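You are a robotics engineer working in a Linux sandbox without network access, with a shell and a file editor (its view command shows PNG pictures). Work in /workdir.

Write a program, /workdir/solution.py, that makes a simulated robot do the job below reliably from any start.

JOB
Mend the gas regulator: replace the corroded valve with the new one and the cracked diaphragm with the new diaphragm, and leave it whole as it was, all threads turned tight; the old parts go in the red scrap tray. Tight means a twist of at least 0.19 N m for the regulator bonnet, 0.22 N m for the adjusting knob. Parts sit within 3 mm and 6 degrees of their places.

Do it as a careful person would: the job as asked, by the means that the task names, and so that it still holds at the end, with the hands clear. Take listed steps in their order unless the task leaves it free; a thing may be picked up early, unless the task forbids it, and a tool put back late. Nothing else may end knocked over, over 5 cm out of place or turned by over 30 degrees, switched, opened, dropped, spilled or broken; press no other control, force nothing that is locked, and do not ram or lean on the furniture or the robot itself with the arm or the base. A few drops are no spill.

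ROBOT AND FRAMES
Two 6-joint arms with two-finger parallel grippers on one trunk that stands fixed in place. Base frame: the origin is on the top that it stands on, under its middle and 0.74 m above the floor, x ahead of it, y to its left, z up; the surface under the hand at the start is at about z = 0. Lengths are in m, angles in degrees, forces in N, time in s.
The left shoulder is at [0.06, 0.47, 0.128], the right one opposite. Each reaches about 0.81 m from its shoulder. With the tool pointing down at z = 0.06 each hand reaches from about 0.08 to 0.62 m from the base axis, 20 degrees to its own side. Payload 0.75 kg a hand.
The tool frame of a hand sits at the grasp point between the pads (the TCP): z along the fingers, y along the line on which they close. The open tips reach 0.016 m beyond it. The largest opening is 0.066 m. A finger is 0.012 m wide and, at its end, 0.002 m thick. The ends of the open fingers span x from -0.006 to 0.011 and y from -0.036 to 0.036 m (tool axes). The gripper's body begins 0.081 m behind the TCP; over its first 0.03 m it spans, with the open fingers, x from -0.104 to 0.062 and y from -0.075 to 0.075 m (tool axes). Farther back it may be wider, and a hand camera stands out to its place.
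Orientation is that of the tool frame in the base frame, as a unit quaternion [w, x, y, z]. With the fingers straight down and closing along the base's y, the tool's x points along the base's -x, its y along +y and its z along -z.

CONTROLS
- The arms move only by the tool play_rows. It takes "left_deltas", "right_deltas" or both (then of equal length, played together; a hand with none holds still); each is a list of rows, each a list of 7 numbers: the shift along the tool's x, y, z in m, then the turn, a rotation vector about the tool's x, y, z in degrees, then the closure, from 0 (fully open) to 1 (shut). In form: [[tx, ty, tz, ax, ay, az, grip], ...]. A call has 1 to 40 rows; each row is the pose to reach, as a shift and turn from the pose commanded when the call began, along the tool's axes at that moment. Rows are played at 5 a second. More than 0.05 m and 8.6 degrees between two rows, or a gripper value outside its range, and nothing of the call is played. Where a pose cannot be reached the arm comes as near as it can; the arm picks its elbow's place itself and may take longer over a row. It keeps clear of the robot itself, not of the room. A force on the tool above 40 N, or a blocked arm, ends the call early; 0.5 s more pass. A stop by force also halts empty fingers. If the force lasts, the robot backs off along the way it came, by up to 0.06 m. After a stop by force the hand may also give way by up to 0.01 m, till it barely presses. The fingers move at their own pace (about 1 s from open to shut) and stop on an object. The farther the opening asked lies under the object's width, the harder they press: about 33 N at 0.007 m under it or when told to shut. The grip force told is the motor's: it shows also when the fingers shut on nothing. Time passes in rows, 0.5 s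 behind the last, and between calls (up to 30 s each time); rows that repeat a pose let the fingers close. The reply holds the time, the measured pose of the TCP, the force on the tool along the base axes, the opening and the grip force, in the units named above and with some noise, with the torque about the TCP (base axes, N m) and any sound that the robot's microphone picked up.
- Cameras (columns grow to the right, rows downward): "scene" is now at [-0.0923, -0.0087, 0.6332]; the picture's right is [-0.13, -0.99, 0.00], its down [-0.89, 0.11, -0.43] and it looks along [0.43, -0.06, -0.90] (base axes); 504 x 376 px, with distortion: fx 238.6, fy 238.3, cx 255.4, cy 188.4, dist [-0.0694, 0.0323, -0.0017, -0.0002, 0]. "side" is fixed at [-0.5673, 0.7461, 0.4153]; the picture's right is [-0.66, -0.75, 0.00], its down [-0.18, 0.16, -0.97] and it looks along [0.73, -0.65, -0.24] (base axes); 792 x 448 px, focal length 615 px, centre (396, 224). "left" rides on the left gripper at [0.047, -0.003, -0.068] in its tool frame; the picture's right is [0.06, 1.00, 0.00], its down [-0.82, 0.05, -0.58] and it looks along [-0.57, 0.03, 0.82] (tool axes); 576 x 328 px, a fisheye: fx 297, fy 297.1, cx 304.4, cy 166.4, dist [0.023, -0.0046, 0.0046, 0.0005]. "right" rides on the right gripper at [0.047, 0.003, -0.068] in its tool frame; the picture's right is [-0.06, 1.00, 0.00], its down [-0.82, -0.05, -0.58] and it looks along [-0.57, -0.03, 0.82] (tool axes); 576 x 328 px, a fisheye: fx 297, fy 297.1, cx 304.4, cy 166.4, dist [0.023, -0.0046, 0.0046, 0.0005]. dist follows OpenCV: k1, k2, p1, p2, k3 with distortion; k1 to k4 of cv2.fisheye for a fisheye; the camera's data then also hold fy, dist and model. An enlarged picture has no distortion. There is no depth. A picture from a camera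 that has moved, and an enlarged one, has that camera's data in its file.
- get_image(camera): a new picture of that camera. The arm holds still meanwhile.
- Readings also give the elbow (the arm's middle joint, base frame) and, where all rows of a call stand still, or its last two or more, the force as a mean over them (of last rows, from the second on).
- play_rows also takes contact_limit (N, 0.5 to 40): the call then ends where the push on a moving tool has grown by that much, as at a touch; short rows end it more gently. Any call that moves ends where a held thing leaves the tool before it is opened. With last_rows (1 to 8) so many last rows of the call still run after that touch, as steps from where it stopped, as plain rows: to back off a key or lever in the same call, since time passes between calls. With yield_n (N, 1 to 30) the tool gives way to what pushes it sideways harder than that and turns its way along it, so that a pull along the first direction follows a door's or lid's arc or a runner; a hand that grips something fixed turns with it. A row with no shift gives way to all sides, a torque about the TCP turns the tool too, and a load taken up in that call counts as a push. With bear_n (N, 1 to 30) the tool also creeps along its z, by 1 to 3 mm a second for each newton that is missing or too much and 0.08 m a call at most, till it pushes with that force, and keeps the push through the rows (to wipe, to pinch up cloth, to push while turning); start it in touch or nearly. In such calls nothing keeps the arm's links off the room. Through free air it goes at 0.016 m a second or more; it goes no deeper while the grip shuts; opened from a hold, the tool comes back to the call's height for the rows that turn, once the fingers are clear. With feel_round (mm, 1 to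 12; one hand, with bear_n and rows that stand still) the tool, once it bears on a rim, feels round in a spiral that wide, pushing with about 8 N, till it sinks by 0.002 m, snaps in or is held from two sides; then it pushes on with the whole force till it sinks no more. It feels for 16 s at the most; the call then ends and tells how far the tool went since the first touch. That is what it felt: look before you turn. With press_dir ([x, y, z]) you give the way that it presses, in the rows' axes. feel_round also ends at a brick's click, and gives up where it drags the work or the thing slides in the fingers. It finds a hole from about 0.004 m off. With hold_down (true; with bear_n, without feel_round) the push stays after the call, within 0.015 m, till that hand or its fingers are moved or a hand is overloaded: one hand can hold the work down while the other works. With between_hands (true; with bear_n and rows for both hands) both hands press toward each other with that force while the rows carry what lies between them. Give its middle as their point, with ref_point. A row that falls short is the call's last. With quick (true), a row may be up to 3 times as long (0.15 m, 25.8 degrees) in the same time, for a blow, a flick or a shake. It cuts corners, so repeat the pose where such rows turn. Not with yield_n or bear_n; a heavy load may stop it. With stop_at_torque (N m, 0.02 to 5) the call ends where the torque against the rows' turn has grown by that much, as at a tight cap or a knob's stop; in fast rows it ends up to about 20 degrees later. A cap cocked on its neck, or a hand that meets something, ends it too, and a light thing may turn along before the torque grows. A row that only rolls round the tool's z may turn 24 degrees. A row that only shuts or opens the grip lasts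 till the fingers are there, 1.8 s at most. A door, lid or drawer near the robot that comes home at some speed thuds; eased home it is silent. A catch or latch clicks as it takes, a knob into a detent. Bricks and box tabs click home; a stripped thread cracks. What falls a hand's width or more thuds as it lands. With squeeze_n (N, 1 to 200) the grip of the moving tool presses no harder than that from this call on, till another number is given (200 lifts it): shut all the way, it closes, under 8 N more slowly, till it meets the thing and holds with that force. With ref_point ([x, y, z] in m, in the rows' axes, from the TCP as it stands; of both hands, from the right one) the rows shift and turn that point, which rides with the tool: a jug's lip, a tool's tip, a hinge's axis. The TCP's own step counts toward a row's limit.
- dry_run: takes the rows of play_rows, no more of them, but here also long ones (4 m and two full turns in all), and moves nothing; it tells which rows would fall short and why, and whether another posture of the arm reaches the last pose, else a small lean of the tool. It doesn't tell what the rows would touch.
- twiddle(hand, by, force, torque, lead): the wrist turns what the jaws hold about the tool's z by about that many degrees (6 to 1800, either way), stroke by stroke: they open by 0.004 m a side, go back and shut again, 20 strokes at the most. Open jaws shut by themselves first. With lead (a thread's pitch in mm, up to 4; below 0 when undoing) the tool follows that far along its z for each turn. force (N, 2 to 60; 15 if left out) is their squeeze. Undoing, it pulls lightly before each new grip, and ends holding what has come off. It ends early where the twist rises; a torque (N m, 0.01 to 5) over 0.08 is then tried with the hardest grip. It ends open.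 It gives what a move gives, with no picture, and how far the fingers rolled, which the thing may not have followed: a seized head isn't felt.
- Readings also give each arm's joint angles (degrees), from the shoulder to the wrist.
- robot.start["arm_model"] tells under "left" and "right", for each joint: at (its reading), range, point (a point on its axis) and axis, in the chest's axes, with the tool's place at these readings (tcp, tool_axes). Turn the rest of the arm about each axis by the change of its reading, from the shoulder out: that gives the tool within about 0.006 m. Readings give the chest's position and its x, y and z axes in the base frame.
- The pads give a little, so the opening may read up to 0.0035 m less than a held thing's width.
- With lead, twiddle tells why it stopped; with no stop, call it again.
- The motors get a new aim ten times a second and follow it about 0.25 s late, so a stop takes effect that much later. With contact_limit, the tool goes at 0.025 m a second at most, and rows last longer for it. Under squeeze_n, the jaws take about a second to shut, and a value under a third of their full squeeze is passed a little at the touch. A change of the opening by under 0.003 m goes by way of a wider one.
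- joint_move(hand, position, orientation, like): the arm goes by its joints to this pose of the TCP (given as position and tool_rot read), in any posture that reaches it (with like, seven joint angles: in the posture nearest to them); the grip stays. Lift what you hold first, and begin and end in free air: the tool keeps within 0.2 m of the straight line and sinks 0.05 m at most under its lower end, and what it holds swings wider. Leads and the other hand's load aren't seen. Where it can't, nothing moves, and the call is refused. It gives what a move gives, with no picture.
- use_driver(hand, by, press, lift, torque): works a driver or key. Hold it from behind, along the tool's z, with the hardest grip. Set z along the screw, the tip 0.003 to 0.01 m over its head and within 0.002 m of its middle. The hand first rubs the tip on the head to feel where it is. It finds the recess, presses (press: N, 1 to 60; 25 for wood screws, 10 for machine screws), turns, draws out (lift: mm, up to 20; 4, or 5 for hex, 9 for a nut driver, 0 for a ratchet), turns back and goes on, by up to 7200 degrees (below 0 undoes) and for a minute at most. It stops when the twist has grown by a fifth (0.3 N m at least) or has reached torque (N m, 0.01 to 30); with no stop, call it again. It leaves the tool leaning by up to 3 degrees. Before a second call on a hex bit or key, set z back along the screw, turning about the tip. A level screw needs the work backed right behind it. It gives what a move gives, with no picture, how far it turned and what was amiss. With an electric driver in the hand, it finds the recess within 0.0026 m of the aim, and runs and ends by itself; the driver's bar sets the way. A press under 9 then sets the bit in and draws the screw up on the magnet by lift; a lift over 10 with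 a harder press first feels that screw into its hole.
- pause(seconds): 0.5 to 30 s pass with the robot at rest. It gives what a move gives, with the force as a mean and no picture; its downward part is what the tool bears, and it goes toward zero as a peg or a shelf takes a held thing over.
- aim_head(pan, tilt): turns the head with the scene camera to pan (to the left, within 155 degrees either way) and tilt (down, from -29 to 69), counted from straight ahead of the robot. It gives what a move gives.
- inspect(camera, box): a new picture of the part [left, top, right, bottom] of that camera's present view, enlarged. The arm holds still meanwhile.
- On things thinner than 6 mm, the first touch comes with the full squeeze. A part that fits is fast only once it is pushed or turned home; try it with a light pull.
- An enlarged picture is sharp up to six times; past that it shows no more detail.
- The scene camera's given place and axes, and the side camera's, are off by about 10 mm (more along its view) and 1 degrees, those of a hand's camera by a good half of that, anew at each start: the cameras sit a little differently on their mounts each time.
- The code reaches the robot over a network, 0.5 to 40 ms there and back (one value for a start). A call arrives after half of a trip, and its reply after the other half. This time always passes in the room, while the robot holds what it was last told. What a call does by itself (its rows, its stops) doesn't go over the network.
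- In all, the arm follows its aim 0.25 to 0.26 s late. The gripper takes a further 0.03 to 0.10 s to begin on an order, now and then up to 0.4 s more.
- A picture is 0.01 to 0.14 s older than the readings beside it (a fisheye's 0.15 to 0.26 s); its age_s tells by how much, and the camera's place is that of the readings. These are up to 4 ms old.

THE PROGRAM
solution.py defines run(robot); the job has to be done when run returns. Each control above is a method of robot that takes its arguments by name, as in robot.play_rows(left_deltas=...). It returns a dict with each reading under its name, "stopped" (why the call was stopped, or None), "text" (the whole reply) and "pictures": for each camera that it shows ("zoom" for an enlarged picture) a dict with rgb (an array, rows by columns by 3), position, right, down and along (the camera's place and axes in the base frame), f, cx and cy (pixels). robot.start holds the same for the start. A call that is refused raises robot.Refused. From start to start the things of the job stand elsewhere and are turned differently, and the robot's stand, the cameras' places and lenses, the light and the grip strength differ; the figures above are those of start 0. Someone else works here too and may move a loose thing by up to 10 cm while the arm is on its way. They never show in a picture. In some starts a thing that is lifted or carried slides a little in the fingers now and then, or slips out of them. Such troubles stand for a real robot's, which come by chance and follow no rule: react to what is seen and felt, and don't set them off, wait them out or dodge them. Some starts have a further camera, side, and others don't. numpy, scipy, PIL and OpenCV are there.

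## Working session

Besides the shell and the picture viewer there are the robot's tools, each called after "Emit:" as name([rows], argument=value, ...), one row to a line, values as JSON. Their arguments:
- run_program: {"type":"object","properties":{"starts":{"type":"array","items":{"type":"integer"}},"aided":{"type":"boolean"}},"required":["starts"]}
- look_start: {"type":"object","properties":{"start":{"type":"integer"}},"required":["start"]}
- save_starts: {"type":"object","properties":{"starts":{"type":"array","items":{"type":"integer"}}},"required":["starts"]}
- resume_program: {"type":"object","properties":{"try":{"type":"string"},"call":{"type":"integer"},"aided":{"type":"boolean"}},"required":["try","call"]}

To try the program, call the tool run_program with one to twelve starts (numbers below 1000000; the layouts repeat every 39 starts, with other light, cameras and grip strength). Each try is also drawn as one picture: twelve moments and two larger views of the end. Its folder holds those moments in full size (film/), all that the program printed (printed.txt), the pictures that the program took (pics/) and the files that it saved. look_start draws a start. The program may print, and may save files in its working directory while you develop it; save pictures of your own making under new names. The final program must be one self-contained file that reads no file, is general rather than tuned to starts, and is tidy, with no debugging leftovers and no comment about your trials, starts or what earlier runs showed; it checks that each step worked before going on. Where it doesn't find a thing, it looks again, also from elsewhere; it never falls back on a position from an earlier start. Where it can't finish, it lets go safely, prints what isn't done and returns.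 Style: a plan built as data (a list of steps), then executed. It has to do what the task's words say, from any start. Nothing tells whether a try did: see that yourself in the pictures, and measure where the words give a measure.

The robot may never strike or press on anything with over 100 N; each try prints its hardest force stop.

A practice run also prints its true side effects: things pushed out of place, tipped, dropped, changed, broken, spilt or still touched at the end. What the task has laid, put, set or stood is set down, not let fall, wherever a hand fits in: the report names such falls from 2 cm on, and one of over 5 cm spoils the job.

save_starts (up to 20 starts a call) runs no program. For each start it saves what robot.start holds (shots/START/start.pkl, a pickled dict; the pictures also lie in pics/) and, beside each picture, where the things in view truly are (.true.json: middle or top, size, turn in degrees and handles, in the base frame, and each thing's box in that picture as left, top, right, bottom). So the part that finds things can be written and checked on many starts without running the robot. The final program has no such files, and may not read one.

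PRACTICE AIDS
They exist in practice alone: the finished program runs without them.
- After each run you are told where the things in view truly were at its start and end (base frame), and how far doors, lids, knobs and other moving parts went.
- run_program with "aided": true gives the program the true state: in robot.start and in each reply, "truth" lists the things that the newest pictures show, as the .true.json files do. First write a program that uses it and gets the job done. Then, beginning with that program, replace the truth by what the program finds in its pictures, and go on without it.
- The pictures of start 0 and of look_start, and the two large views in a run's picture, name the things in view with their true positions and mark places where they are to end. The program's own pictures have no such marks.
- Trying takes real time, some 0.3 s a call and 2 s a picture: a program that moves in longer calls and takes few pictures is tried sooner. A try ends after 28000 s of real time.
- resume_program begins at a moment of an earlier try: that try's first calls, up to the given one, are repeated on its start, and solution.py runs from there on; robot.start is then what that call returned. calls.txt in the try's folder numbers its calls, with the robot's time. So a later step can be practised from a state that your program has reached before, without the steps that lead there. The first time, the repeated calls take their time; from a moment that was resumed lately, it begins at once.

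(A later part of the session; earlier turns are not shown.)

```bash
cd /workdir && cat src/c_shapes.py src/d_sight.py
```

```text
# ---------------------------------------------------------------- shapes

NO_EDGES = np.zeros((0, 3)), np.zeros((0, 3))


def straight_edges(ends, spacing):
    """Points along straight lines, and the lines' directions there."""
    points, tangents = [NO_EDGES[0]], [NO_EDGES[1]]
    for a, b in ends:
        count = int(norm(b - a) / spacing + 0.5)
        points.append(a + (np.arange(count)[:, None] + 0.5) / max(count, 1) * (b - a))
        tangents.append(np.tile(unit(b - a), (count, 1)))
    return np.vstack(points), np.vstack(tangents)


class Lathe:
    """A body of revolution. Its outline runs from the foot outward and up: (radius, height) in mm."""

    CELL = 0.1 * MM

    def __init__(self, outline, dull=(), spacing=1.2):
        self.outline = np.array(outline) * MM
        self.dull, self.spacing = dull, spacing * MM
        self.radius, self.height = self.outline.max(0)
        sides = np.roll(self.outline, -1, 0) - self.outline
        self.normals = unit(sides[:, ::-1] * [1, -1])
        both_halves = np.zeros((int(self.height / self.CELL) + 22, 2 * int(self.radius / self.CELL) + 23), np.uint8)
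        middle = both_halves.shape[1] // 2
        for mirror in (1, -1):
            corners = self.outline * [mirror, 1] / self.CELL + [middle, 10]
            cv2.fillPoly(both_halves, [np.round(corners).astype(np.int32)], 1)
        depth = (cv2.distanceTransform(1 - both_halves, cv2.DIST_L2, 5) - cv2.distanceTransform(both_halves, cv2.DIST_L2, 5))
        self.field = depth[:, middle:] * self.CELL
        self.rims, self.middle = circles(self.outline, 12), self.height / 2 * UP

    def distance(self, points):
        cell = np.stack([points[..., 2] / self.CELL + 10, np.hypot(points[..., 0], points[..., 1]) / self.CELL], -1)
        near = np.clip(np.round(cell), 0, np.array(self.field.shape) - 1).astype(int)
        beyond = np.linalg.norm(cell - near, axis=-1) * self.CELL
        return self.field[near[..., 0], near[..., 1]] + np.where(beyond > self.CELL, beyond, 0)

    def edges(self, eye):
        """Rims and silhouette lines that face the eye."""
        found, lines = [], []
        for k, (r, z) in enumerate(self.outline):
            if k in self.dull:
                continue
            count = int(2 * math.pi * r / self.spacing)
            a = np.arange(count) * 2 * math.pi / max(count, 1)
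            outward = np.c_[np.cos(a), np.sin(a), np.zeros(count)]
            facing = np.max([nr * (outward @ eye - r) + nz * (eye[2] - z) for nr, nz in self.normals[[k - 1, k]]], 0) > 0
            found.append((r * outward[facing] + z * UP, np.cross(UP, outward[facing])))
        for (r, z), (r2, z2), (nr, nz) in zip(self.outline, np.roll(self.outline, -1, 0), self.normals):
            cosine = (r - nz * (eye[2] - z) / nr) / max(norm(eye[:2]), 1e-9) if nr > 0.1 else 1
            if abs(cosine) < 1:
                for outward in (toward(heading(eye) + s * math.degrees(math.acos(cosine))) for s in (1, -1)):
                    lines.append((r * outward + z * UP, r2 * outward + z2 * UP))
        found.append(straight_edges(lines, self.spacing))
        return tuple(np.vstack(column) for column in zip(*found))


class Box:
    """A block between two corners in mm; with a spacing, the rim of its top counts as edges."""

    def __init__(self, low, high, spacing=None):
        self.low, self.high, self.spacing = np.array(low) * MM, np.array(high) * MM, spacing

    def distance(self, points):
        beyond = np.maximum(self.low - points, points - self.high)
        return np.linalg.norm(np.maximum(beyond, 0), axis=-1) + np.minimum(beyond.max(-1), 0)

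    def edges(self, eye):
        if self.spacing is None:
            return NO_EDGES
        (x0, y0, _), (x1, y1, z) = self.low, self.high
        corners = np.array([[x0, y0, z], [x1, y0, z], [x1, y1, z], [x0, y1, z]])
        return straight_edges(zip(corners, np.roll(corners, 1, 0)), self.spacing * MM)


class Group:
    """Shapes at fixed poses to each other."""

    def __init__(self, members):
        self.members = [member if isinstance(member, tuple) else (member, Pose([0, 0, 0])) for member in members]

    def distance(self, points):
        return np.min([shape.distance(pose.into(points)) for shape, pose in self.members], 0)

    def edges(self, eye):
        found = [(pose, *shape.edges(pose.into(eye))) for shape, pose in self.members]
        return (np.vstack([pose.out(points) for pose, points, _ in found]),
                np.vstack([tangents @ pose.axes.T for pose, _, tangents in found]))


class Fingers:
    """The two tapering fingers at an opening, in the tool's frame."""

    FRONT, BACK, INSIDE, OUTSIDE = (8.65 * MM, 0.2), (-1.35 * MM, -0.39), (0.0, 0.115), (1.45 * MM, 0.447)

    def __init__(self, width):
        self.width = width

    def corner(self, face, flank, up, side):
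        return np.array([face[0] + face[1] * up, side * (self.width / 2 + flank[0] + flank[1] * up), TIP - up])

    def distance(self, points):
        x, y, up = points[..., 0], np.abs(points[..., 1]) - self.width / 2, TIP - points[..., 2]
        front, back, inside, outside = (a + b * up for a, b in (self.FRONT, self.BACK, self.INSIDE, self.OUTSIDE))
        front = np.where(up > 0.055, 0.03, front)
        return np.max([x - front, back - x, inside - y, y - np.minimum(outside, 0.029), -up, up - 0.075], 0)

    def edges(self, eye):
        lines = []
        for side in (1, -1):
            lines += [[self.corner(face, flank, up, side) for up in (0.0, 0.03)]
                      for face, flank in ((self.FRONT, self.OUTSIDE), (self.BACK, self.INSIDE))]
            lines.append([self.corner(face, self.INSIDE, 0.0, side) for face in (self.FRONT, self.BACK)])
        return straight_edges(lines, 0.5 * MM)

# ---------------------------------------------------------------- pictures

# Tints are log(red / green), log(blue / green) and log(green), each less the table's: their mean and their spread.
COLOURS = {
    "plate": ((-0.37, 0.04, -0.15), (0.09, 0.06, 0.5)),
    "tray": ((0.58, 0.05, -0.65), (0.15, 0.07, 0.6)),
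    "board": ((-0.03, -0.18, 0.3), (0.07, 0.06, 0.4)),
    "paper": ((-0.17, 0.07, 0.35), (0.08, 0.09, 0.45)),
    "brass": ((0.05, -0.55, -0.1), (0.16, 0.18, 0.8)),
    "orange": ((0.62, -0.15, -0.35), (0.2, 0.11, 0.7)),
    "red": ((0.8, 0.02, -0.8), (0.3, 0.12, 0.8)),
    "green": ((-0.5, -0.03, -0.1), (0.13, 0.12, 0.8)),
    "blue": ((-0.45, 0.65, -0.6), (0.22, 0.22, 0.8)),
    "white": ((-0.23, 0.09, 0.65), (0.07, 0.07, 0.35)),
    "steel": ((-0.22, 0.14, 0.35), (0.08, 0.07, 0.55)),
    "grey": ((-0.19, 0.06, -0.25), (0.07, 0.07, 0.4)),
    "black": ((-0.2, 0.15, -0.9), (0.14, 0.15, 0.5)),
}


class Picture:
    """An enlarged picture, which has no distortion, with the pose of its camera and the table's tint in that camera."""

    def __init__(self, zoom, camera, screens=(), table=0.0):
        self.zoom, self.rgb = zoom, zoom["rgb"]
        self.f, self.centre = zoom["f"], np.array([zoom["cx"], zoom["cy"]]) - 0.5
        self.size = np.array(self.rgb.shape[1::-1])
        self.camera, self.screens, self.table = camera, list(screens), table

    def project(self, points):
        local = self.camera.into(points)
        return local[..., :2] / np.maximum(local[..., 2:], 1e-4) * self.f + self.centre

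    def rays(self, pixels):
        flat = (np.asarray(pixels) - self.centre) / self.f
        return unit(np.concatenate([flat, np.ones_like(flat[..., :1])], -1)) @ self.camera.axes.T

    def on_plane(self, pixels, point, normal=UP):
        rays = self.rays(pixels)
        return self.camera.origin + rays * ((point - self.camera.origin) @ normal / (rays @ normal))[..., None]

    def scale(self, point):
        """Pixels a metre at a point."""
        return self.f / max(self.camera.into(point)[2], 0.01)

    def sample(self, layer, points, outside=0.0):
        """What a map of the picture holds where points appear."""
        pixels = np.round(np.clip(self.project(points), -1, self.size)).astype(int) + 1
        border = [(1, 1), (1, 1)] + [(0, 0)] * (layer.ndim - 2)
        return np.pad(layer, border, constant_values=outside)[pixels[..., 1], pixels[..., 0]]

    @cached_property
    def tints(self):
        red, green, blue = np.moveaxis(np.log(cv2.GaussianBlur(self.rgb.astype(np.float32), (0, 0), 0.8) + 3), -1, 0)
        return np.dstack([red - green, blue - green, green])

    def likeness(self, colour):
        mean, spread = COLOURS[colour]
        return np.exp(-0.5 * np.sum(((self.tints - self.table - mean) / spread) ** 2, -1)).astype(np.float32)

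    def slopes_at(self, blur):
        smooth = cv2.GaussianBlur(np.sqrt(self.rgb * np.float32(128)), (0, 0), blur)
        return [cv2.Sobel(smooth, cv2.CV_32F, *order, scale=1 / 8) for order in ((1, 0), (0, 1))]

    @cached_property
    def slopes(self):
        return self.slopes_at(1.0)

    @cached_property
    def edge_maps(self):
        """For twelve directions, at half size, how clearly an edge of that direction runs near each pixel."""
        gx, gy = (slope[::2, ::2] for slope in self.slopes_at(1.4))
        across = [np.linalg.norm(gx * math.cos(a) + gy * math.sin(a), axis=2) for a in np.arange(12) * math.pi / 12]
        clear = [np.maximum(across[k] - 2 * across[k - 6] - 0.4, 0) for k in range(12)]
        return [cv2.GaussianBlur(c / (c + 2), (0, 0), 1.0) for c in clear]

    def shows(self, points, own=None, others=()):
        """Which points lie in the picture with nothing between them and the camera."""
        pixels = self.project(points)
        seen = np.all((pixels > 3) & (pixels < self.size - 4), 1)
        near = np.r_[0.4 * 1.25 ** np.arange(9), np.arange(3, 40, 1.5), np.arange(40, 100, 3)] * MM
        path = points[seen, None] + unit(self.camera.origin - points[seen])[:, None] * near[:, None]
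        screens = [(*screen, 1 * MM) for screen in self.screens] + [(*other, -0.3 * MM) for other in others]
        clear = np.ones(len(path), bool)
        for shape, pose, margin in screens + ([(*own, -0.2 * MM)] if own else []):
            clear[clear] = shape.distance(pose.into(path[clear])).min(1) > margin
        seen[seen] = clear
        return seen

    def outline(self, shape, pose, others=()):
        """The visible edges of a shape: points and tangents in the shape's frame."""
        points, tangents = shape.edges(pose.into(self.camera.origin))
        seen = self.shows(pose.out(points), (shape, pose), others)
        seen &= np.abs(np.sum(unit(points - pose.into(self.camera.origin)) * tangents, 1)) < 0.97
        return points[seen], tangents[seen]

    def trace(self, points, tangents):
        """Pixels of edge points, and the edges' normals in the picture."""
        pixels = self.project(points)
        along = unit(self.project(points + 1e-4 * tangents) - pixels)
        return pixels, along[:, ::-1] * [1, -1]

    def nearest_edges(self, pixels, normals, reach):
        """For each pixel, the offset along its normal to the best edge within reach, and how clear that edge is."""
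        steps = np.arange(-math.ceil(reach) - 1, math.ceil(reach) + 2)
        spots = (pixels[:, None] + normals[:, None] * steps[:, None]).astype(np.float32)
        gx, gy = (cv2.remap(slope, spots[..., 0], spots[..., 1], cv2.INTER_LINEAR) for slope in self.slopes)
        nx, ny = normals[:, None, :1], normals[:, None, 1:]
        across, along = np.linalg.norm(gx * nx + gy * ny, axis=2), np.linalg.norm(gx * ny - gy * nx, axis=2)
        before, here, after = across[:, :-2], across[:, 1:-1], across[:, 2:]
        clear = np.maximum(here - 2 * along[:, 1:-1] - 0.4, 0) * ((here >= before) & (here > after))
        clear = clear / (clear + 1.5)
        offsets = steps[1:-1] + np.clip((after - before) / np.maximum(4 * here - 2 * before - 2 * after, 1e-6), -0.5, 0.5)
        best = np.arange(len(pixels)), np.argmax(clear * np.exp(-2 * (offsets / reach) ** 2), 1)
        return offsets[best], clear[best]


# ---------------------------------------------------------------- fitting shapes to pictures

@dataclass
class Guess:
    """A pose and how unsure it is: standard deviations of shifts (mm) and turns (degrees) about a point."""
    pose: Pose
    about: np.ndarray
    doubt: tuple
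    frame: np.ndarray = None


@dataclass
class Fit:
    pose: Pose
    score: float = 0.0
    count: int = 0


def refine(shape, guess, pictures, others=(), start=None, reaches=(9, 7, 5, 4, 3, 3, 2.5, 2.5)):
    """Moves a shape until its edges lie on those in the pictures."""
    pose, pivot = start or guess.pose, guess.pose.into(guess.about)
    frame = np.eye(3) if guess.frame is None else guess.frame
    prior = np.kron(np.eye(2), frame.T) / (np.array(guess.doubt) * np.repeat([MM, math.pi / 180], 3))[:, None]
    for count, reach in enumerate(reaches):
        if count % 4 == 0:
            outlines = [picture.outline(shape, pose, others) for picture in pictures]
        about = pose.out(pivot)
        rows = [prior]
        misses = [prior @ np.r_[guess.about - about, np.radians(turn_of(guess.pose.axes @ pose.axes.T))]]
        hits = [np.zeros(0)]
        for picture, (points, tangents) in zip(pictures, outlines):
            if len(points):
                points = pose.out(points)
                pixels, normals = picture.trace(points, tangents @ pose.axes.T)
                offsets, clear = picture.nearest_edges(pixels, normals, reach)
                slant = np.sum(normals * (pixels - picture.centre), 1) / picture.f
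                pull = np.c_[normals, -slant] @ picture.camera.axes.T * picture.f / picture.camera.into(points)[:, 2:]
                weight = np.sqrt(clear) / (1 + (2.5 * offsets / reach) ** 2) / (0.6 * reach)
                rows.append(np.c_[pull, np.cross(points - about, pull)] * weight[:, None])
                misses.append(offsets * weight)
                hits.append(clear * np.exp(-(offsets / 1.5) ** 2))
        step = np.linalg.lstsq(np.vstack(rows), np.concatenate(misses), rcond=None)[0]
        pose = pose.turned(turn(np.degrees(step[3:])), about).shifted(step[:3])
    hits = np.concatenate(hits)
    return Fit(pose, hits.sum() / (len(hits) + 15), len(hits))


def sweep(shape, guess, picture, radius, normal, others=()):
    """The best few poses, and their scores, that lie within a radius of a guess in a plane."""
    points, tangents = picture.outline(shape, guess.pose, others)
    if len(points) < 15:
        return []
    pixels, normals = picture.trace(guess.pose.out(points), tangents @ guess.pose.axes.T)
    reach = int(min(radius * picture.scale(guess.about) / 2, 110)) + 1
    maps = np.pad(picture.edge_maps, ((0, 0), (reach, reach + 1), (reach, reach + 1)))
    directions = np.round(np.arctan2(normals[:, 1], normals[:, 0]) * 12 / math.pi).astype(int) % 12
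    total = np.zeros((2 * reach + 1, 2 * reach + 1), np.float32)
    for k, (u, v) in zip(directions, np.round(pixels / 2).astype(int)):
        total += maps[k, v:v + 2 * reach + 1, u:u + 2 * reach + 1]
    peaks = np.argwhere(total == ndimage.maximum_filter(total, 5))
    found = []
    for v, u in sorted(peaks, key=lambda peak: -total[tuple(peak)])[:3]:
        spot = picture.on_plane(picture.project(guess.about) + 2.0 * (np.array([u, v]) - reach), guess.about, normal)
        found.append((total[v, u] / (len(points) + 15), guess, spot - guess.about))
    return found


def search(shape, guesses, picture, radius, others=(), level=True, keep=5):
    """Fits, the best first, near any of the guesses: along the table, or else across the line of sight."""
    found = []
    for guess in guesses:
        found += sweep(shape, guess, picture, radius, UP if level else unit(guess.about - picture.camera.origin), others)
    fits = []
    for _, guess, shift in sorted(found, key=lambda item: -item[0])[:keep]:
        fits.append(refine(shape, replace(guess, pose=guess.pose.shifted(shift), about=guess.about + shift), [picture], others))
    return sorted(fits, key=lambda fit: -fit.score)
```

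```bash
cd /workdir && cat src/e_calibration.py src/f_things.py src/g_bench.py src/h_eyes.py
```

```text
# ---------------------------------------------------------------- self-calibration

TABLE = (0.0, 0.48), (-0.45, 0.45)


def top_view(picture, cell, area=TABLE, height=0.0):
    """The picture redrawn on a level grid (rows along x, columns along y), the grid, and where it is well seen."""
    grid = np.stack(np.meshgrid(*(np.arange(*span, cell) for span in area), [height], indexing="ij"), -1)[:, :, 0]
    pixels = picture.project(grid).astype(np.float32)
    steep = unit(picture.camera.origin - grid)[..., 2] > 0.5
    seen = steep & np.all((pixels > 2) & (pixels < picture.size - 3), -1)
    return cv2.remap(picture.rgb, pixels[..., 0], pixels[..., 1], cv2.INTER_CUBIC), grid, seen


def grain_marks(picture):
    """Marks in the table's grain: their places, their rays in the camera's frame and their descriptions."""
    rgb, grid, seen = top_view(picture, 1 * MM)
    red, green, blue = np.moveaxis(cv2.GaussianBlur(rgb, (0, 0), 2).astype(np.float32) + 1, -1, 0)
    wood = seen & (red > 45) & (red > 1.08 * green) & (red < 2 * green) & (blue > 0.55 * green)
    grey = cv2.cvtColor(rgb, cv2.COLOR_RGB2GRAY).astype(np.float32) + 4
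    grain = np.clip(128 + 500 * np.log(cv2.GaussianBlur(grey, (0, 0), 0.8) / cv2.GaussianBlur(grey, (0, 0), 10)), 0, 255)
    grain, mask = grain.astype(np.uint8), cv2.erode(wood.astype(np.uint8), np.ones((13, 13)))
    sift = cv2.SIFT_create(contrastThreshold=0.02, edgeThreshold=14)
    marks = {mark.pt: mark for mark in sift.detect(grain, mask) if mark.size > 2.2}
    marks = sorted(marks.values(), key=lambda mark: -mark.response)[:1200]
    if len(marks) < 20:
        return None
    for mark in marks:
        mark.angle = 0
    marks, descriptions = sift.compute(grain, marks)
    places = grid[0, 0] + np.array([(mark.pt[1] - 0.25, mark.pt[0] - 0.25, 0) for mark in marks]) * MM
    return places[:, :2].astype(np.float32), unit(picture.camera.into(places)), np.sqrt(descriptions / descriptions.sum(1)[:, None])


def shared_marks(first, second):
    """The rays, in both cameras, of the marks that two pictures share."""
    likeness = np.where(cdist(first[0], second[0]) < 0.09, first[2] @ second[2].T, 0)
    partner = likeness.argmax(1)
    runner_up, best = np.partition(likeness, -2, 1)[:, -2:].T
    chosen = np.flatnonzero((1 - best < 0.7 * (1 - runner_up)) & (best > 0.85))
    if len(chosen) >= 12:
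        agree = cv2.findHomography(first[0][chosen] / MM, second[0][partner[chosen]] / MM, cv2.RANSAC, 1.5)[1]
        chosen = chosen[agree.ravel() > 0]
    if len(chosen) < 12:
        return None
    chosen = chosen[::1 + len(chosen) // 80]
    return first[1][chosen], second[1][partner[chosen]]


def find_fingertips(pictures, arm):
    """The point between the open fingertips in the camera's frame, or None. Blending the pictures blurs all else."""
    blend = np.mean([picture.rgb for picture in pictures], 0).astype(np.float32)
    picture = Picture({**pictures[0].zoom, "rgb": blend}, arm.nominal_mount)
    tips, sight = TIP * UP, unit(TIP * UP - arm.nominal_mount.origin)
    guesses = [Guess(Pose(depth * sight), tips + depth * sight, (5, 5, 5, 1, 1, 1)) for depth in np.arange(-16, 16.1, 1) * MM]
    fits = search(Fingers(OPENING), guesses, picture, 0.02, level=False, keep=10)
    return picture.camera.into(fits[0].pose.out(tips)) if fits and fits[0].score > 0.6 else None


def calibrate(arms, views, fingertips):
    """Finds the arms' errors and the scene camera's, so that all views agree on the grain of the table.

    A view is a picture with its arm and joint readings, or with None twice for the scene camera.
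    Returns the scene camera's correction and how many marks fit in each view."""
    marks = [grain_marks(picture) for picture, _, _ in views]
    pairs = [(i, j, shared_marks(marks[i], marks[j])) for i, j in combinations(range(len(views)), 2)
             if marks[i] and marks[j] and (views[i][1] or views[j][1])]
    pairs = [pair for pair in pairs if pair[2]]
    if not pairs:
        raise Failed("the cameras do not recognise the table")
    owners = np.concatenate([np.tile([i, j], (len(rays[0]), 1)) for i, j, rays in pairs])
    rays = np.concatenate([np.stack(rays, 1) for _, _, rays in pairs])
    spread = np.r_[ERROR_SPREAD, ERROR_SPREAD, [15 * MM] * 3, [1.5] * 3]

    def misses(x):
        errors = x * spread
        for arm, own in zip(arms, errors[:26].reshape(2, 13)):
            arm.set_errors(own)
        scene = Pose(errors[26:29], turn(errors[29:]))
        cameras = [arm.tool_at(q).carry(arm.mount) if arm else picture.camera.carry(scene) for picture, arm, q in views]
        origins, axes = np.array([c.origin for c in cameras])[owners], np.array([c.axes for c in cameras])[owners]
        sights = np.einsum("nkij,nkj->nki", axes, rays)
        lengths = -origins[..., 2] / sights[..., 2]
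        places = origins + sights * lengths[..., None]
        apart = (places[:, 0] - places[:, 1])[:, :2] / (0.0017 * lengths.mean(1, keepdims=True))
        tips = [(arm.mount.out(seen) - TIP * UP) / (0.03 * MM) for arm, seen in fingertips]
        return np.concatenate([apart.ravel(), *tips, 2 * x]), scene

    x, count = np.zeros(len(spread)), 2 * len(rays)
    for tolerance in (60, 15, 4, 1.5, 1):
        weights = np.ones(len(misses(x)[0]))
        weights[:count] = 1 / np.hypot(1, np.linalg.norm(misses(x)[0][:count].reshape(-1, 2), axis=1) / tolerance).repeat(2) ** 2
        x = least_squares(lambda x: weights * misses(x)[0], x, method="lm", max_nfev=4 * len(x)).x
    left, scene = misses(x)
    fitting = np.linalg.norm(left[:count].reshape(-1, 2), axis=1) < 2
    return scene, np.bincount(owners[fitting].ravel(), minlength=len(views))


# ---------------------------------------------------------------- the things of the job (mm)

VALVE = Lathe([(0, 0), (6, 0), (7, 1), (7, 8.9), (7.3, 9.4), (7, 10), (7, 21), (6, 22), (3.95, 22), (0, 22)], (4,), 0.6)
DIAPHRAGM = Lathe([(0, 14), (8, 14), (8, 0), (23, 0), (23, 2.8), (11.2, 2.8), (11.2, 17.6), (9.85, 19), (0, 19)])
RING = Lathe([(17.4, 0), (22, 0), (23, 1), (23, 11), (22, 12), (17.4, 12)])
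SPRING = Lathe([(13.9, 0), (15.9, 2.1), (15.9, 35.9), (13.9, 38), (11.9, 35.9), (11.9, 2.1)], (0, 3))
BUTTON = Lathe([(0, 0), (10, 0), (11, 1), (11, 6), (16, 6), (16, 13.45), (14.5, 15), (0, 15)])
BONNET = Lathe([(0, 58), (18, 58), (18, 25), (26.5, 22), (26.5, 0), (30, 0), (30, 25.1), (22.2, 31.2), (22, 63.2), (16.6, 69.3),
                (9, 69.3), (9, 74.7), (17.4, 77.5), (17.4, 88.5), (15.6, 90.5), (0, 90.5)], (1, 2, 3), 1.5)
HOUSING = Lathe([(0, 14), (20, 14), (20, 32.4), (34, 32.4), (34, 56), (32, 58), (26.2, 58), (26.2, 70), (25.2, 72), (24.1, 72),
                 (23.6, 66), (8, 66), (8, 58), (0, 58)], (1, 2, 12), 1.5)
GAUGE = Lathe([(0, 35), (25, 35), (25, 55.3), (21.6, 55), (0, 55)], (1,), 3)
BODY = Group([HOUSING, (GAUGE, Pose([0.0427, 0.0545, 0])), (GAUGE, Pose([-0.0427, 0.0545, 0])),
              Box((-95, -65, 0), (95, 75, 14), 5), Box((-93, -14, 32), (-30, 14, 60)), Box((30, -10, 36), (61, 10, 56)),
              Box((-35, 24, 38), (35, 42, 52))])
BOARD = Box((-100, -130, 0), (100, 130, 9), 5)
TRAY = Group([Box((-75, -60, 0), (75, 60, 0.5), 4), Box((-71.5, -56.5, 0), (71.5, 56.5, 4), 8),
              *(Box((x, -60, 0), (x + 3, 60, 27), 4) for x in (-75, 72)),
              *(Box((-75, y, 0), (75, y + 3, 27), 4) for y in (-60, 57))])
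LEAFLET_SLOPE = Pose([0, 0, 0], turn([63, 0, 0]))
LEAFLET = Group([(Box((-210, 0, -80), (210, 297, 0), 8), LEAFLET_SLOPE)])
ROBOT_STAND = Group([Box((-50, -50, 0), (50, 50, 55)), Box((-40, -40, 0), (40, 40, 110)),
                     (Box((-20, -20, 0), (20, 20, 600)), Pose([0, 0, 0.1], turn([0, -14, 0]))),
                     *(Box((-150, y - 110, 0), (170, y + 110, 40)) for y in (470, -470)),
                     *(Box((-10, y - 70, 0), (130, y + 70, 160)) for y in (470, -470))])


@dataclass(eq=False)
class Fixture:
    """A large thing, first spotted as a rectangle of one colour: its half sides, and its pose on the thing."""
    name: str
    shape: object
    colour: str
    half_sides: tuple
    face: Pose
    pose: Pose = None


@dataclass(eq=False)
class Part:
    """A part of the regulator. Its pose is that of its foot; it has none while it is held or lost."""
    name: str
    shape: Lathe
    seat: float             # height of its foot in the regulator
    grip: tuple             # height on it and width at which it is pinched while it stands
    fallen_grip: tuple      # the same while it does not
    rests: tuple            # the tilts at which it can lie, but for standing
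    paint: list             # colours, the main one first, each with circles (radius, height) that show it
    thread: float = 0.0     # how much higher it sits before it is screwed down
    pose: Pose = None

    @property
    def centre(self):
        return self.pose.out(self.shape.middle)

    @property
    def pinch(self):
        """Where the fingertips meet it, how wide it is there, and how much deeper they go."""
        height, width = np.array(self.grip if self.pose.tilt < 30 else self.fallen_grip) * MM
        return self.pose.out(height * UP), width, 0.0 if self.pose.tilt < 30 else width / 10


def fixtures():
    return [Fixture("regulator", BODY, "plate", (95, 70), Pose([0, 0.005, 0.014])),
            Fixture("tray", TRAY, "tray", (75, 60), Pose([0, 0, 0.018])),
            Fixture("board", BOARD, "board", (100, 130), Pose([0, 0, 0.009])),
            Fixture("leaflet", LEAFLET, "paper", (210, 148), LEAFLET_SLOPE.carry(Pose([0, 0.148, 0])))]


def parts():
    valve, stem = (VALVE, 58, (14.5, 14), (12, 14), (90, 180)), [(7, 4), (7, 13), (7, 18), (5, 22), (5, 0)]
    diaphragm, disc = (DIAPHRAGM, 66, (9, 22.4), (1.4, 46), (129, 180)), [(16, 2.8), (20, 2.8), (14, 0), (19, 0)]
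    return [Part("corroded valve", *valve, [("green", stem)]),
            Part("new valve", *valve, [("brass", stem), ("black", [(2, 22)]), ("brass", [(2, 0)])]),
            Part("cracked diaphragm", *diaphragm, [("grey", disc)]),
            Part("new diaphragm", *diaphragm, [("orange", disc)]),
            Part("ring", RING, 69, (5.5, 46), (6, 46), (90,), [("white", [(19.7, 12), (19.7, 0), (23, 6)])]),
            Part("spring", SPRING, 69, (25, 32), (19, 32), (90,), [("blue", [(15.9, z) for z in range(4, 36, 3)])]),
            Part("button", BUTTON, 101, (8.5, 32), (10, 32), (52, 180), [("steel", [(5, 15), (11, 15), (4, 0), (8, 0), (16, 10)])]),
            Part("bonnet", BONNET, 59, (50, 43.4), (45, 43.4), (98, 180), [("red", [(30, 12), (26, 28.2), (22.1, 45), (28, 0)])], 4.5)]


# ---------------------------------------------------------------- what is known of the bench

class Bench:
    def __init__(self):
        self.regulator, self.tray, self.board, self.leaflet = self.fixtures = fixtures()
        self.parts = {part.name: part for part in parts()}

    def solids(self, without=None, near=None):
        """Shapes and poses of the things whose places are known."""
        things = [thing for thing in (*self.fixtures, *self.parts.values()) if thing.pose and thing is not without]
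        return [(thing.shape, thing.pose) for thing in things if near is None or norm((thing.pose.origin - near)[:2]) < 0.17]

    def gap(self, points, without=None):
        """Distance to the nearest thing but the table."""
        solids = self.solids(without) + [(ROBOT_STAND, Pose([0, 0, 0]))]
        return np.min([shape.distance(pose.into(points)) for shape, pose in solids], 0)

    def distance(self, points, without=None):
        return np.minimum(self.gap(points, without), points[..., 2])

    def first_hit(self, picture, pixel, without):
        """Where the sight through a pixel meets the table or a known thing."""
        ray, eye = picture.rays(pixel), picture.camera.origin
        path = eye + ray * ((np.arange(min(0.16, eye[2] - 0.03), -0.002, -0.001) - eye[2]) / min(ray[2], -0.05))[:, None]
        return path[np.argmax(self.distance(path, without) <= 0.5 * MM)]

    def top_under(self, part, place):
        """Height of the highest thing within a part's width of a place."""
        column = place + circles([(r, z) for r in np.linspace(0, part.shape.radius + 2 * MM, 8)
                                  for z in np.arange(0, 0.15, 0.001) - place[2]], 6)
        return column[self.distance(column, part) <= 0.5 * MM, 2].max()

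    def seat(self, part):
        return self.regulator.pose.carry(Pose(part.seat * MM * UP))

    def seated(self, part, pose, slack=1.0):
        miss = self.seat(part).into(pose.origin)
        rise = miss[2] - np.clip(miss[2], 0, part.thread * MM)
        return norm(miss[:2]) < 2 * MM * slack and abs(rise) < 1.8 * MM * slack and pose.tilt < 4 * slack

    def move_regulator(self, pose):
        """Takes a newly measured pose of the regulator, and with it of the parts in it."""
        for part in self.parts.values():
            if part.pose and norm(self.regulator.pose.into(part.centre)[:2]) < 0.02:
                part.pose = pose.carry(self.regulator.pose.relate(part.pose))
        self.regulator.pose = pose

    def lies(self, part, goal):
        """Whether a part is in its seat, in the tray, or aside on the table."""
        if goal == "seat":
            return self.seated(part, part.pose)
        if goal == "tray":
            return bool(np.all(np.abs(self.tray.pose.into(part.pose.out(part.shape.rims))) < [0.074, 0.059, 0.04]))
        return part.pose.out(part.shape.rims)[:, 2].min() < 0.018

    def places(self, part, goal):
        """Where a part's foot may be set, each place with a cost."""
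        if goal == "seat":
            return [(0.0, self.seat(part).origin + part.thread * MM * UP)]
        if goal == "tray":
            x, y = np.array([0.064, 0.045]) - max(part.shape.radius, 0.02)
            spots = self.tray.pose.out(lattice(np.linspace(-x, x, 9), np.linspace(-y, y, 3), [4 * MM]))
            gaps, least = np.full(len(spots), 1.0), 3 * MM
        else:
            spots = lattice(np.arange(0.08, 0.44, 0.015), np.arange(-0.35, 0.36, 0.015), [0.0])
            gaps, least = self.gap(spots + 4 * MM * UP, part) - part.shape.radius, 0.015
        for other in self.parts.values():
            if other.pose and other is not part:
                apart = np.linalg.norm((spots - other.centre)[:, :2], axis=1) - other.shape.radius - part.shape.radius
                gaps = np.minimum(gaps, apart - other.shape.height / 4)
        costs = 3 * np.maximum(1 - gaps / 0.035, 0) + 6 * np.linalg.norm(spots - self.regulator.pose.origin, axis=1)
        return [(cost, spot) for cost, spot, gap in zip(costs, spots, gaps) if gap > least]


# ---------------------------------------------------------------- finding things in pictures

FISHEYE_F, FISHEYE_CENTRE, FISHEYE_SIZE = 297, np.array([304.4, 166.4]), (576, 328)
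WIDE_BOX = (90, 0, 520, 328)
TILES = lattice([0.13, 0.38], [-0.27, 0.0, 0.27], [0.0])


class Eyes:
    """The cameras. None stands for the scene camera, an arm for the camera on its hand."""

    def __init__(self, robot):
        self.robot, self.lens = robot, robot.start["pictures"]["scene"]
        self.scene = Pose(self.lens["position"], np.c_[self.lens["right"], self.lens["down"], self.lens["along"]])
        self.tables = {}

    def take(self, arm, box):
        reply = self.robot.inspect(camera=arm.hand if arm else "scene", box=[int(side) for side in box])
        screens = [(Fingers(arm.width), arm.tool)] if arm else []
        return Picture(reply["pictures"]["zoom"], arm.camera if arm else self.scene, screens, self.tables.get(arm, 0.0))

    def glance(self, arm, point, size):
        """An enlarged picture that spans about a size round a point."""
        sight = (arm.camera if arm else self.scene).into(point)
        if arm:
            middle = FISHEYE_CENTRE + FISHEYE_F * math.atan2(norm(sight[:2]), sight[2]) * unit(sight[:2])
            half, whole = np.full(2, FISHEYE_F * math.atan(size / 2 / norm(sight))), FISHEYE_SIZE
        else:
            middle = sight[:2] / sight[2] * self.lens["f"] + [self.lens["cx"], self.lens["cy"]]
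            half, whole = np.array([0.5, 0.39]) * size * self.lens["f"] / sight[2], self.lens["rgb"].shape[1::-1]
        middle = np.clip(middle, 0, whole)
        return self.take(arm, np.r_[np.maximum(middle - half, 0), np.minimum(middle + half, whole)])

    def tiles(self):
        return [self.glance(None, point, 0.38) for point in TILES]

    def learn_table(self, arm, pictures):
        table = lattice(np.arange(0.05, 0.45, 0.01), np.arange(-0.4, 0.4, 0.01), [0.0])
        tints = np.vstack([picture.sample(picture.tints, table, np.nan) for picture in pictures])
        wood = tints[(tints[:, 0] > 0.08) & (tints[:, 0] < 0.5) & (tints[:, 2] > 4)]
        self.tables[arm] = np.median(wood, 0)


def spot_fixture(fixture, picture):
    """The pose at which a fixture's rectangle has most of its colour just inside and least just outside."""
    likeness = cv2.GaussianBlur(picture.likeness(fixture.colour), (0, 0), 1.5)
    along = np.linspace(-0.9, 0.9, 7)
    border = np.vstack([lattice([-1, 1], along, [0]), lattice(along, [-1, 1], [0])])
    inner, outer = (fixture.face.out(border * (np.r_[fixture.half_sides, 0] + grown) * MM) for grown in (-10, 10))
    places = lattice(np.arange(0.05, 0.62, 0.01), np.arange(-0.45, 0.45, 0.01), [0.0])
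    found = []
    for yaw in range(-180, 0, 6):
        axes = turn([0, 0, yaw])
        inside, outside = (picture.sample(likeness, places[:, None] + rim @ axes.T, np.nan) for rim in (inner, outer))
        scores = np.nansum(inside - outside, 1) / (4 + np.isfinite(inside - outside).sum(1))
        found.append(Fit(Pose(places[np.argmax(scores)], axes), scores.max()))
    return max(found, key=lambda fit: fit.score)


def fit_fixture(fixture, picture, near, radius, yaws=(0,), others=()):
    guesses = [Guess(near.turned(turn([0, 0, yaw]), near.origin), near.origin + 0.03 * UP, (9, 9, 0.7, 0.1, 0.1, 3))
               for yaw in yaws]
    fits = search(fixture.shape, guesses, picture, radius, others)
    return fits[0] if fits else Fit(near)


def spot_part(part, picture, bench):
    """Places where a patch of a part's colour and size stands out, each with how clearly it does."""
    likeness = picture.likeness(part.paint[0][0])
    scale = picture.scale(picture.on_plane(picture.size / 2, 0.01 * UP))
    blur = 0.7 * part.shape.radius * scale
    patches = cv2.GaussianBlur(likeness, (0, 0), blur) - cv2.GaussianBlur(likeness, (0, 0), 2.5 * blur)
    peaks = np.argwhere((patches == ndimage.maximum_filter(patches, int(4 * blur))) & (patches > 0.04))
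    found = []
    for v, u in sorted(peaks, key=lambda peak: -patches[tuple(peak)])[:12]:
        hit = bench.first_hit(picture, np.array([u, v]), part)
        if TABLE[0][0] - 0.05 < hit[0] < bench.leaflet.pose.origin[0] + 0.1 and abs(hit[1]) < TABLE[1][1]:
            spot = picture.on_plane(np.array([u, v]), hit + min(part.shape.radius, part.shape.height / 2) * UP)
            found.append((patches[v, u] * (1 if hit[2] < 0.012 else 0.3), spot, hit[2]))
    return found


def painted(part, pose, picture, others):
    """The share of a part's visible surface that has its colour, for the colour that fits worst."""
    shares = []
    for colour, rims in part.paint:
        points = circles(np.array(rims) * MM, 12)
        facing = part.shape.distance(points + 1.5 * MM * unit(pose.into(picture.camera.origin) - points)) > 0.4 * MM
        points = pose.out(points[facing])
        points = points[picture.shows(points, (part.shape, pose), others)]
        if len(points) >= 5:
            shares.append(np.mean(picture.sample(picture.likeness(colour), points) > 0.08))
    return min(shares, default=0.5)


def recognise(part, picture, poses, radius, others, tool=None):
    """The best fit of a part, lying or in a tool's fingers, near any of some poses. Edges and colours count."""
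    doubt, frame = ((4, 1.5, 4, 4, 12, 4), tool.axes) if tool else ((5, 5, 2, 8, 8, 8), None)
    guesses = [Guess(pose, pose.out(part.shape.middle), doubt, frame) for pose in poses]
    fits = search(part.shape, guesses, picture, radius, others, not tool, keep=min(4 + len(poses) // 3, 14))
    fits = [replace(fit, score=fit.score * min(2 * painted(part, fit.pose, picture, others), 1)) for fit in fits]
    return max(fits, key=lambda fit: fit.score, default=Fit(None))


def resting_poses(part, centre, floor):
    """The ways in which a part may lie, or lean on something, round a point."""
    turns = [(0, 0)] + [(yaw, 14) for yaw in range(0, 360, 45)]
    for tilt in part.rests:
        turns += [(0, 180)] if tilt == 180 else [(yaw, tilt) for yaw in range(0, 360, 15)]
    poses = []
    for yaw, tilt in turns:
        axes = turn([0, 0, yaw]) @ turn([0, tilt, 0])
        poses.append(Pose(at(centre - axes @ part.shape.middle, floor - (part.shape.rims @ axes[2]).min()), axes))
    return poses
```

```bash
cd /workdir && cat src/i_planner.py src/k_plan.py
```

```text
# ---------------------------------------------------------------- choosing grips and ways

PAD = np.array([3.65 * MM, 0.0, TIP])
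FINGER_PLAY = 0.012
HAND_BODY = np.vstack([lattice(*(np.linspace(a, b, 2 + (b - a) // 25) for a, b in zip(*block))) * MM for block in
                       (((-35, -75, -105), (35, 75, -73)), ((35, -20, -92), (62, 20, -70)), ((-117, -25, -139), (-35, 25, -92)))])
FINGER_HEIGHTS = np.array([0, 5, 11, 18, 26, 36, 48, 62]) * MM
DETOUR_COST = 7.0


@dataclass
class Load:
    """A part in a hand: its pose in the tool's frame and the opening at which it is held."""
    arm: Arm
    part: Part
    pose: Pose
    width: float

    @property
    def seen(self):
        return self.arm.tool.carry(self.pose)

    @property
    def slant(self):
        return angle(self.pose.axis, -UP)

    def setting(self, place, yaw, tilt):
        """The pose of the tool that sets the part on a place, with a tilt left to it."""
        righting = turn_of(swing(pointing(0) @ self.pose.axis, UP))
        axes = turn([0, 0, yaw]) @ turn(righting * max(1 - tilt / max(self.slant, 1e-6), 0)) @ pointing(0)
        held = Pose([0, 0, 0], axes).carry(self.pose)
        return Pose(place - at(held.out(self.part.shape.middle), held.out(self.part.shape.rims)[:, 2].min()), axes)


class Planner:
    def __init__(self, bench, arms):
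        self.bench, self.arms = bench, arms
        self.shunned = []

    def nearest(self, point):
        return min(self.arms, key=lambda arm: norm(arm.shoulder - point))

    def room(self, arm, joints, width, load=None):
        """For each posture, how much farther than they must the arm and its load keep from everything."""
        fingers = Fingers(width)
        tips = np.array([fingers.corner(face, flank, up, side) for up in FINGER_HEIGHTS for side in (1, -1)
                         for face in (fingers.FRONT, fingers.BACK) for flank in (fingers.INSIDE, fingers.OUTSIDE)])
        carried = load.pose.out(load.part.shape.rims) if load else np.zeros((0, 3))
        hull = np.vstack([tips, HAND_BODY, carried, np.outer([-0.13, -0.165], UP)])
        needs = np.r_[1.2 * MM + 0.08 * (TIP - tips[:, 2]), [0.008] * len(HAND_BODY), [0.0] * len(carried), [0.05] * 8]
        points = np.array([np.vstack([arm.tool_at(q).out(hull), np.linspace(*arm.links(q)[3][2:4], 6)]) for q in joints])
        return (self.bench.distance(points) - needs).min(1)

    def route(self, arm, goal, load):
        """The lowest clear way to a posture: up, across and down."""
        def way(corners, step):
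            return [q for first, last in zip(corners, corners[1:]) if first is not last for q in arm.arc(first, last, step)]

        start = arm.q
        for height in np.arange(min(arm.tool.origin[2], arm.tool_at(goal).origin[2]), 0.4, 0.015):
            corners = [start, arm.raised(start, height), arm.raised(goal, height), goal]
            joints = [start] + way(corners, 0.012)
            room = self.room(arm, joints, arm.width, load)
            gone = np.r_[0, np.cumsum(np.linalg.norm(np.diff([arm.tool_at(q).origin for q in joints], axis=0), axis=1))]
            if np.all(room > np.minimum(0.012, np.minimum(room[0] + 0.1 * gone, room[-1] + 0.1 * (gone[-1] - gone))) - 2 * MM):
                return way(corners, 0.02 if load else 0.03)
        raise Mishap(f"the {arm.hand} arm has no clear way")

    def best(self, arm, choices, width):
        """The cheapest of choices (cost, pose of the tool, height that it must be able to rise, ...) that is clear."""
        found = []
        for choice in choices:
            cost, pose, rise = choice[:3]
            low, high = arm.solve(pose), arm.solve(pose.shifted(rise * UP))
            if low is not None and high is not None and np.abs(high - low).max() < 1:
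                cost += (arm.strain(low) + arm.strain(high)) / 2 + 0.15 * abs(high[5] - arm.q[5])
                cost += sum(2.0 for bad in self.shunned
                            if norm(bad.origin - pose.origin) < 0.1 and norm(turn_of(bad.axes @ pose.axes.T)) < 40)
                found.append((cost, low, high, choice))
        found, best = sorted(found, key=lambda item: item[0]), (math.inf, None)
        for first in range(0, len(found), 30):
            costs, lows, highs, batch = zip(*found[first:first + 30])
            if costs[0] > best[0]:
                break
            room = np.minimum(self.room(arm, lows, width), self.room(arm, highs, width))
            costs = np.where(room > 0, costs + 1.5 * np.maximum(1 - room / 0.01, 0), math.inf)
            best = min(best, (costs.min(), batch[costs.argmin()]), key=lambda item: item[0])
        return best

    def viewpoint(self, spot, distance):
        """An arm and a pose of its tool from which its camera has a clear sight of a spot."""
        def choices(arm):
            for yaw in range(0, 360, 30):
                for lean in (-20, 0, 20):
                    axes = pointing(yaw, lean)
                    tool = Pose(spot - axes @ arm.mount.out(distance * UP), axes)
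                    sight = np.linspace(spot, tool.out(arm.mount.origin), 20)[3:]
                    yield abs(lean) / 20 + 5 * (self.bench.gap(sight).min() < 0.008), tool, 0.0

        (cost, choice), arm = min(((self.best(arm, choices(arm), OPENING), arm) for arm in self.arms), key=lambda item: item[0][0])
        if choice is None:
            raise Mishap(f"no camera gets near {np.round(spot, 2)}")
        return arm, choice[1]

    def grasp(self, part, goal):
        """An arm, the pose in which it pinches a part so that it can bring it on best, and the height of a look before."""
        point, width, depth = part.pinch
        axes = swing(UP, part.pose.axis) if part.pose.tilt > 5 else np.eye(3)
        top = part.pose.out(part.shape.rims)[:, 2].max()
        rise = max(top - point[2], self.bench.top_under(part, part.centre) - part.pose.origin[2]) + 0.012

        def choices(arm):
            for slant in range(-30, 31, 10) if part.pose.tilt < 30 else range(-175, 180, 5):
                onward = None
                for yaw in heading(part.pose.axis) + np.arange(0, 360, 15):
                    tool = axes @ pointing(yaw, slant)
                    if tool[2, 2] < -0.57 and abs(tool[2, 1]) < (0.45 if part.pose.tilt < 30 else 0.2):
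                        pose = Pose(point - tool @ (PAD - depth * UP), tool)
                        if onward is None:
                            load = Load(arm, part, pose.relate(Pose(part.pose.origin, axes)), width)
                            onward = (float(arm is not self.nearest(point)) if goal == "table"
                                      else min(self.set_down(load, goal)[0], DETOUR_COST + 2))
                        yield abs(slant) / 10 + 4 * abs(tool[2, 1]) + onward, pose, rise

        (cost, choice), arm = min(((self.best(arm, choices(arm), width + FINGER_PLAY), arm) for arm in self.arms),
                                  key=lambda item: item[0][0])
        if choice is None:
            raise Mishap(f"no hand can get at the {part.name}")
        return arm, choice[1], rise

    def set_down(self, load, goal, then="seat"):
        """The cost of setting a load down, and the tool's pose, the height of a look before, the place, yaw and tilt."""
        arm, part = load.arm, load.part
        if goal == "seat" and load.slant > 32:
            return math.inf, None
        places = self.bench.places(part, goal)
        if goal == "table":
            taker = self.nearest((self.bench.tray if then == "tray" else self.bench.regulator).pose.origin)
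            places = [(cost + stretch(taker, place) + stretch(arm, place), place) for cost, place in places]
        places = sorted(places, key=lambda item: item[0])
        places = places[:4] + places[4:120:10] if goal != "seat" else places
        rises = [max(self.bench.top_under(part, place) + 0.008 - place[2], 0 if goal == "seat" else 0.032) for _, place in places]
        tipping = math.degrees(math.atan2(part.shape.outline[part.shape.outline[:, 1] == 0, 0].max(), part.shape.height / 2))
        tilts = [0] if goal == "seat" else [*np.arange(0, tipping - 7, 7), 90, 105, 120, 180]
        for tilt in tilts:
            choices = []
            for (cost, place), rise in zip(places, rises):
                for yaw in range(0, 360, 15 if goal == "seat" else 30):
                    pose = load.setting(place, yaw, tilt)
                    if pose.axis[2] < -0.6:
                        askew = angle(at(pose.carry(load.pose).axis, 0), at(arm.shoulder - place, 0)) / 45 if tilt >= 90 else 0
                        choices.append((cost + askew, pose, rise, place, yaw, tilt))
            cost, choice = self.best(arm, choices, load.width + FINGER_PLAY)
            if choice:
                return cost, choice[1:]
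        return math.inf, None

    def stroke(self, height, width):
        """An arm and the longest clear run of its tool's poses round the regulator's axis, in the sense that tightens."""
        point = self.bench.regulator.pose.out(height * UP)
        arm, runs = self.nearest(point), []
        for lean in (0, 10, -10, 20, -20, 30, -30):
            run = []
            for yaw in heading(point - arm.shoulder) + np.arange(165, -166, -5):
                pose = Pose(point - pointing(yaw, lean) @ (TIP * UP), pointing(yaw, lean))
                q = arm.solve(pose)
                if q is not None and arm.strain(q) < 2.7 and self.room(arm, [q], width)[0] > 0:
                    run = run + [pose]
                    runs.append((len(run) * (1 if lean else 3), run))
                else:
                    run = []
        if not runs or max(length for length, _ in runs) < 6:
            raise Failed("no hand can turn the bonnet")
        return arm, max(runs, key=lambda item: item[0])[1]


def stretch(arm, place):
    """How awkward a place on the table is for an arm."""
    distance = norm((place - arm.shoulder)[:2])
    return max(distance - 0.52, 0.29 - distance, 0) / 0.03


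# ---------------------------------------------------------------- the plan

PLAN = [
    ("find the cameras' places and the things", Mechanic.get_bearings),
    ("find the new valve", Mechanic.locate, "new valve"),
    ("find the new diaphragm", Mechanic.locate, "new diaphragm"),
    ("unscrew the bonnet", Mechanic.unscrew),
    ("lay the bonnet aside", Mechanic.bring, "bonnet", "table"),
    ("lay the button aside", Mechanic.bring, "button", "table"),
    ("lay the spring aside", Mechanic.bring, "spring", "table"),
    ("lay the ring aside", Mechanic.bring, "ring", "table"),
    ("scrap the cracked diaphragm", Mechanic.bring, "cracked diaphragm", "tray"),
    ("scrap the corroded valve", Mechanic.bring, "corroded valve", "tray"),
    ("fit the new valve", Mechanic.bring, "new valve", "seat"),
    ("fit the new diaphragm", Mechanic.bring, "new diaphragm", "seat"),
    ("put the ring back", Mechanic.bring, "ring", "seat"),
    ("put the spring back", Mechanic.bring, "spring", "seat"),
    ("put the button back", Mechanic.bring, "button", "seat"),
    ("put the bonnet back", Mechanic.bring, "bonnet", "seat"),
    ("tighten the bonnet", Mechanic.tighten, "bonnet", 0.45),
    ("tighten the knob", Mechanic.tighten, "knob", 0.42),
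    ("take the hands away", Mechanic.clear_hands),
]


def run(robot):
    mechanic = Mechanic(robot)
    for done, (_, step, *arguments) in enumerate(PLAN):
        try:
            step(mechanic, *arguments)
        except (Failed, Mishap) as reason:
            print(f"Stopped: {reason}. Not done: {', '.join(title for title, *_ in PLAN[done:])}.")
            return
```

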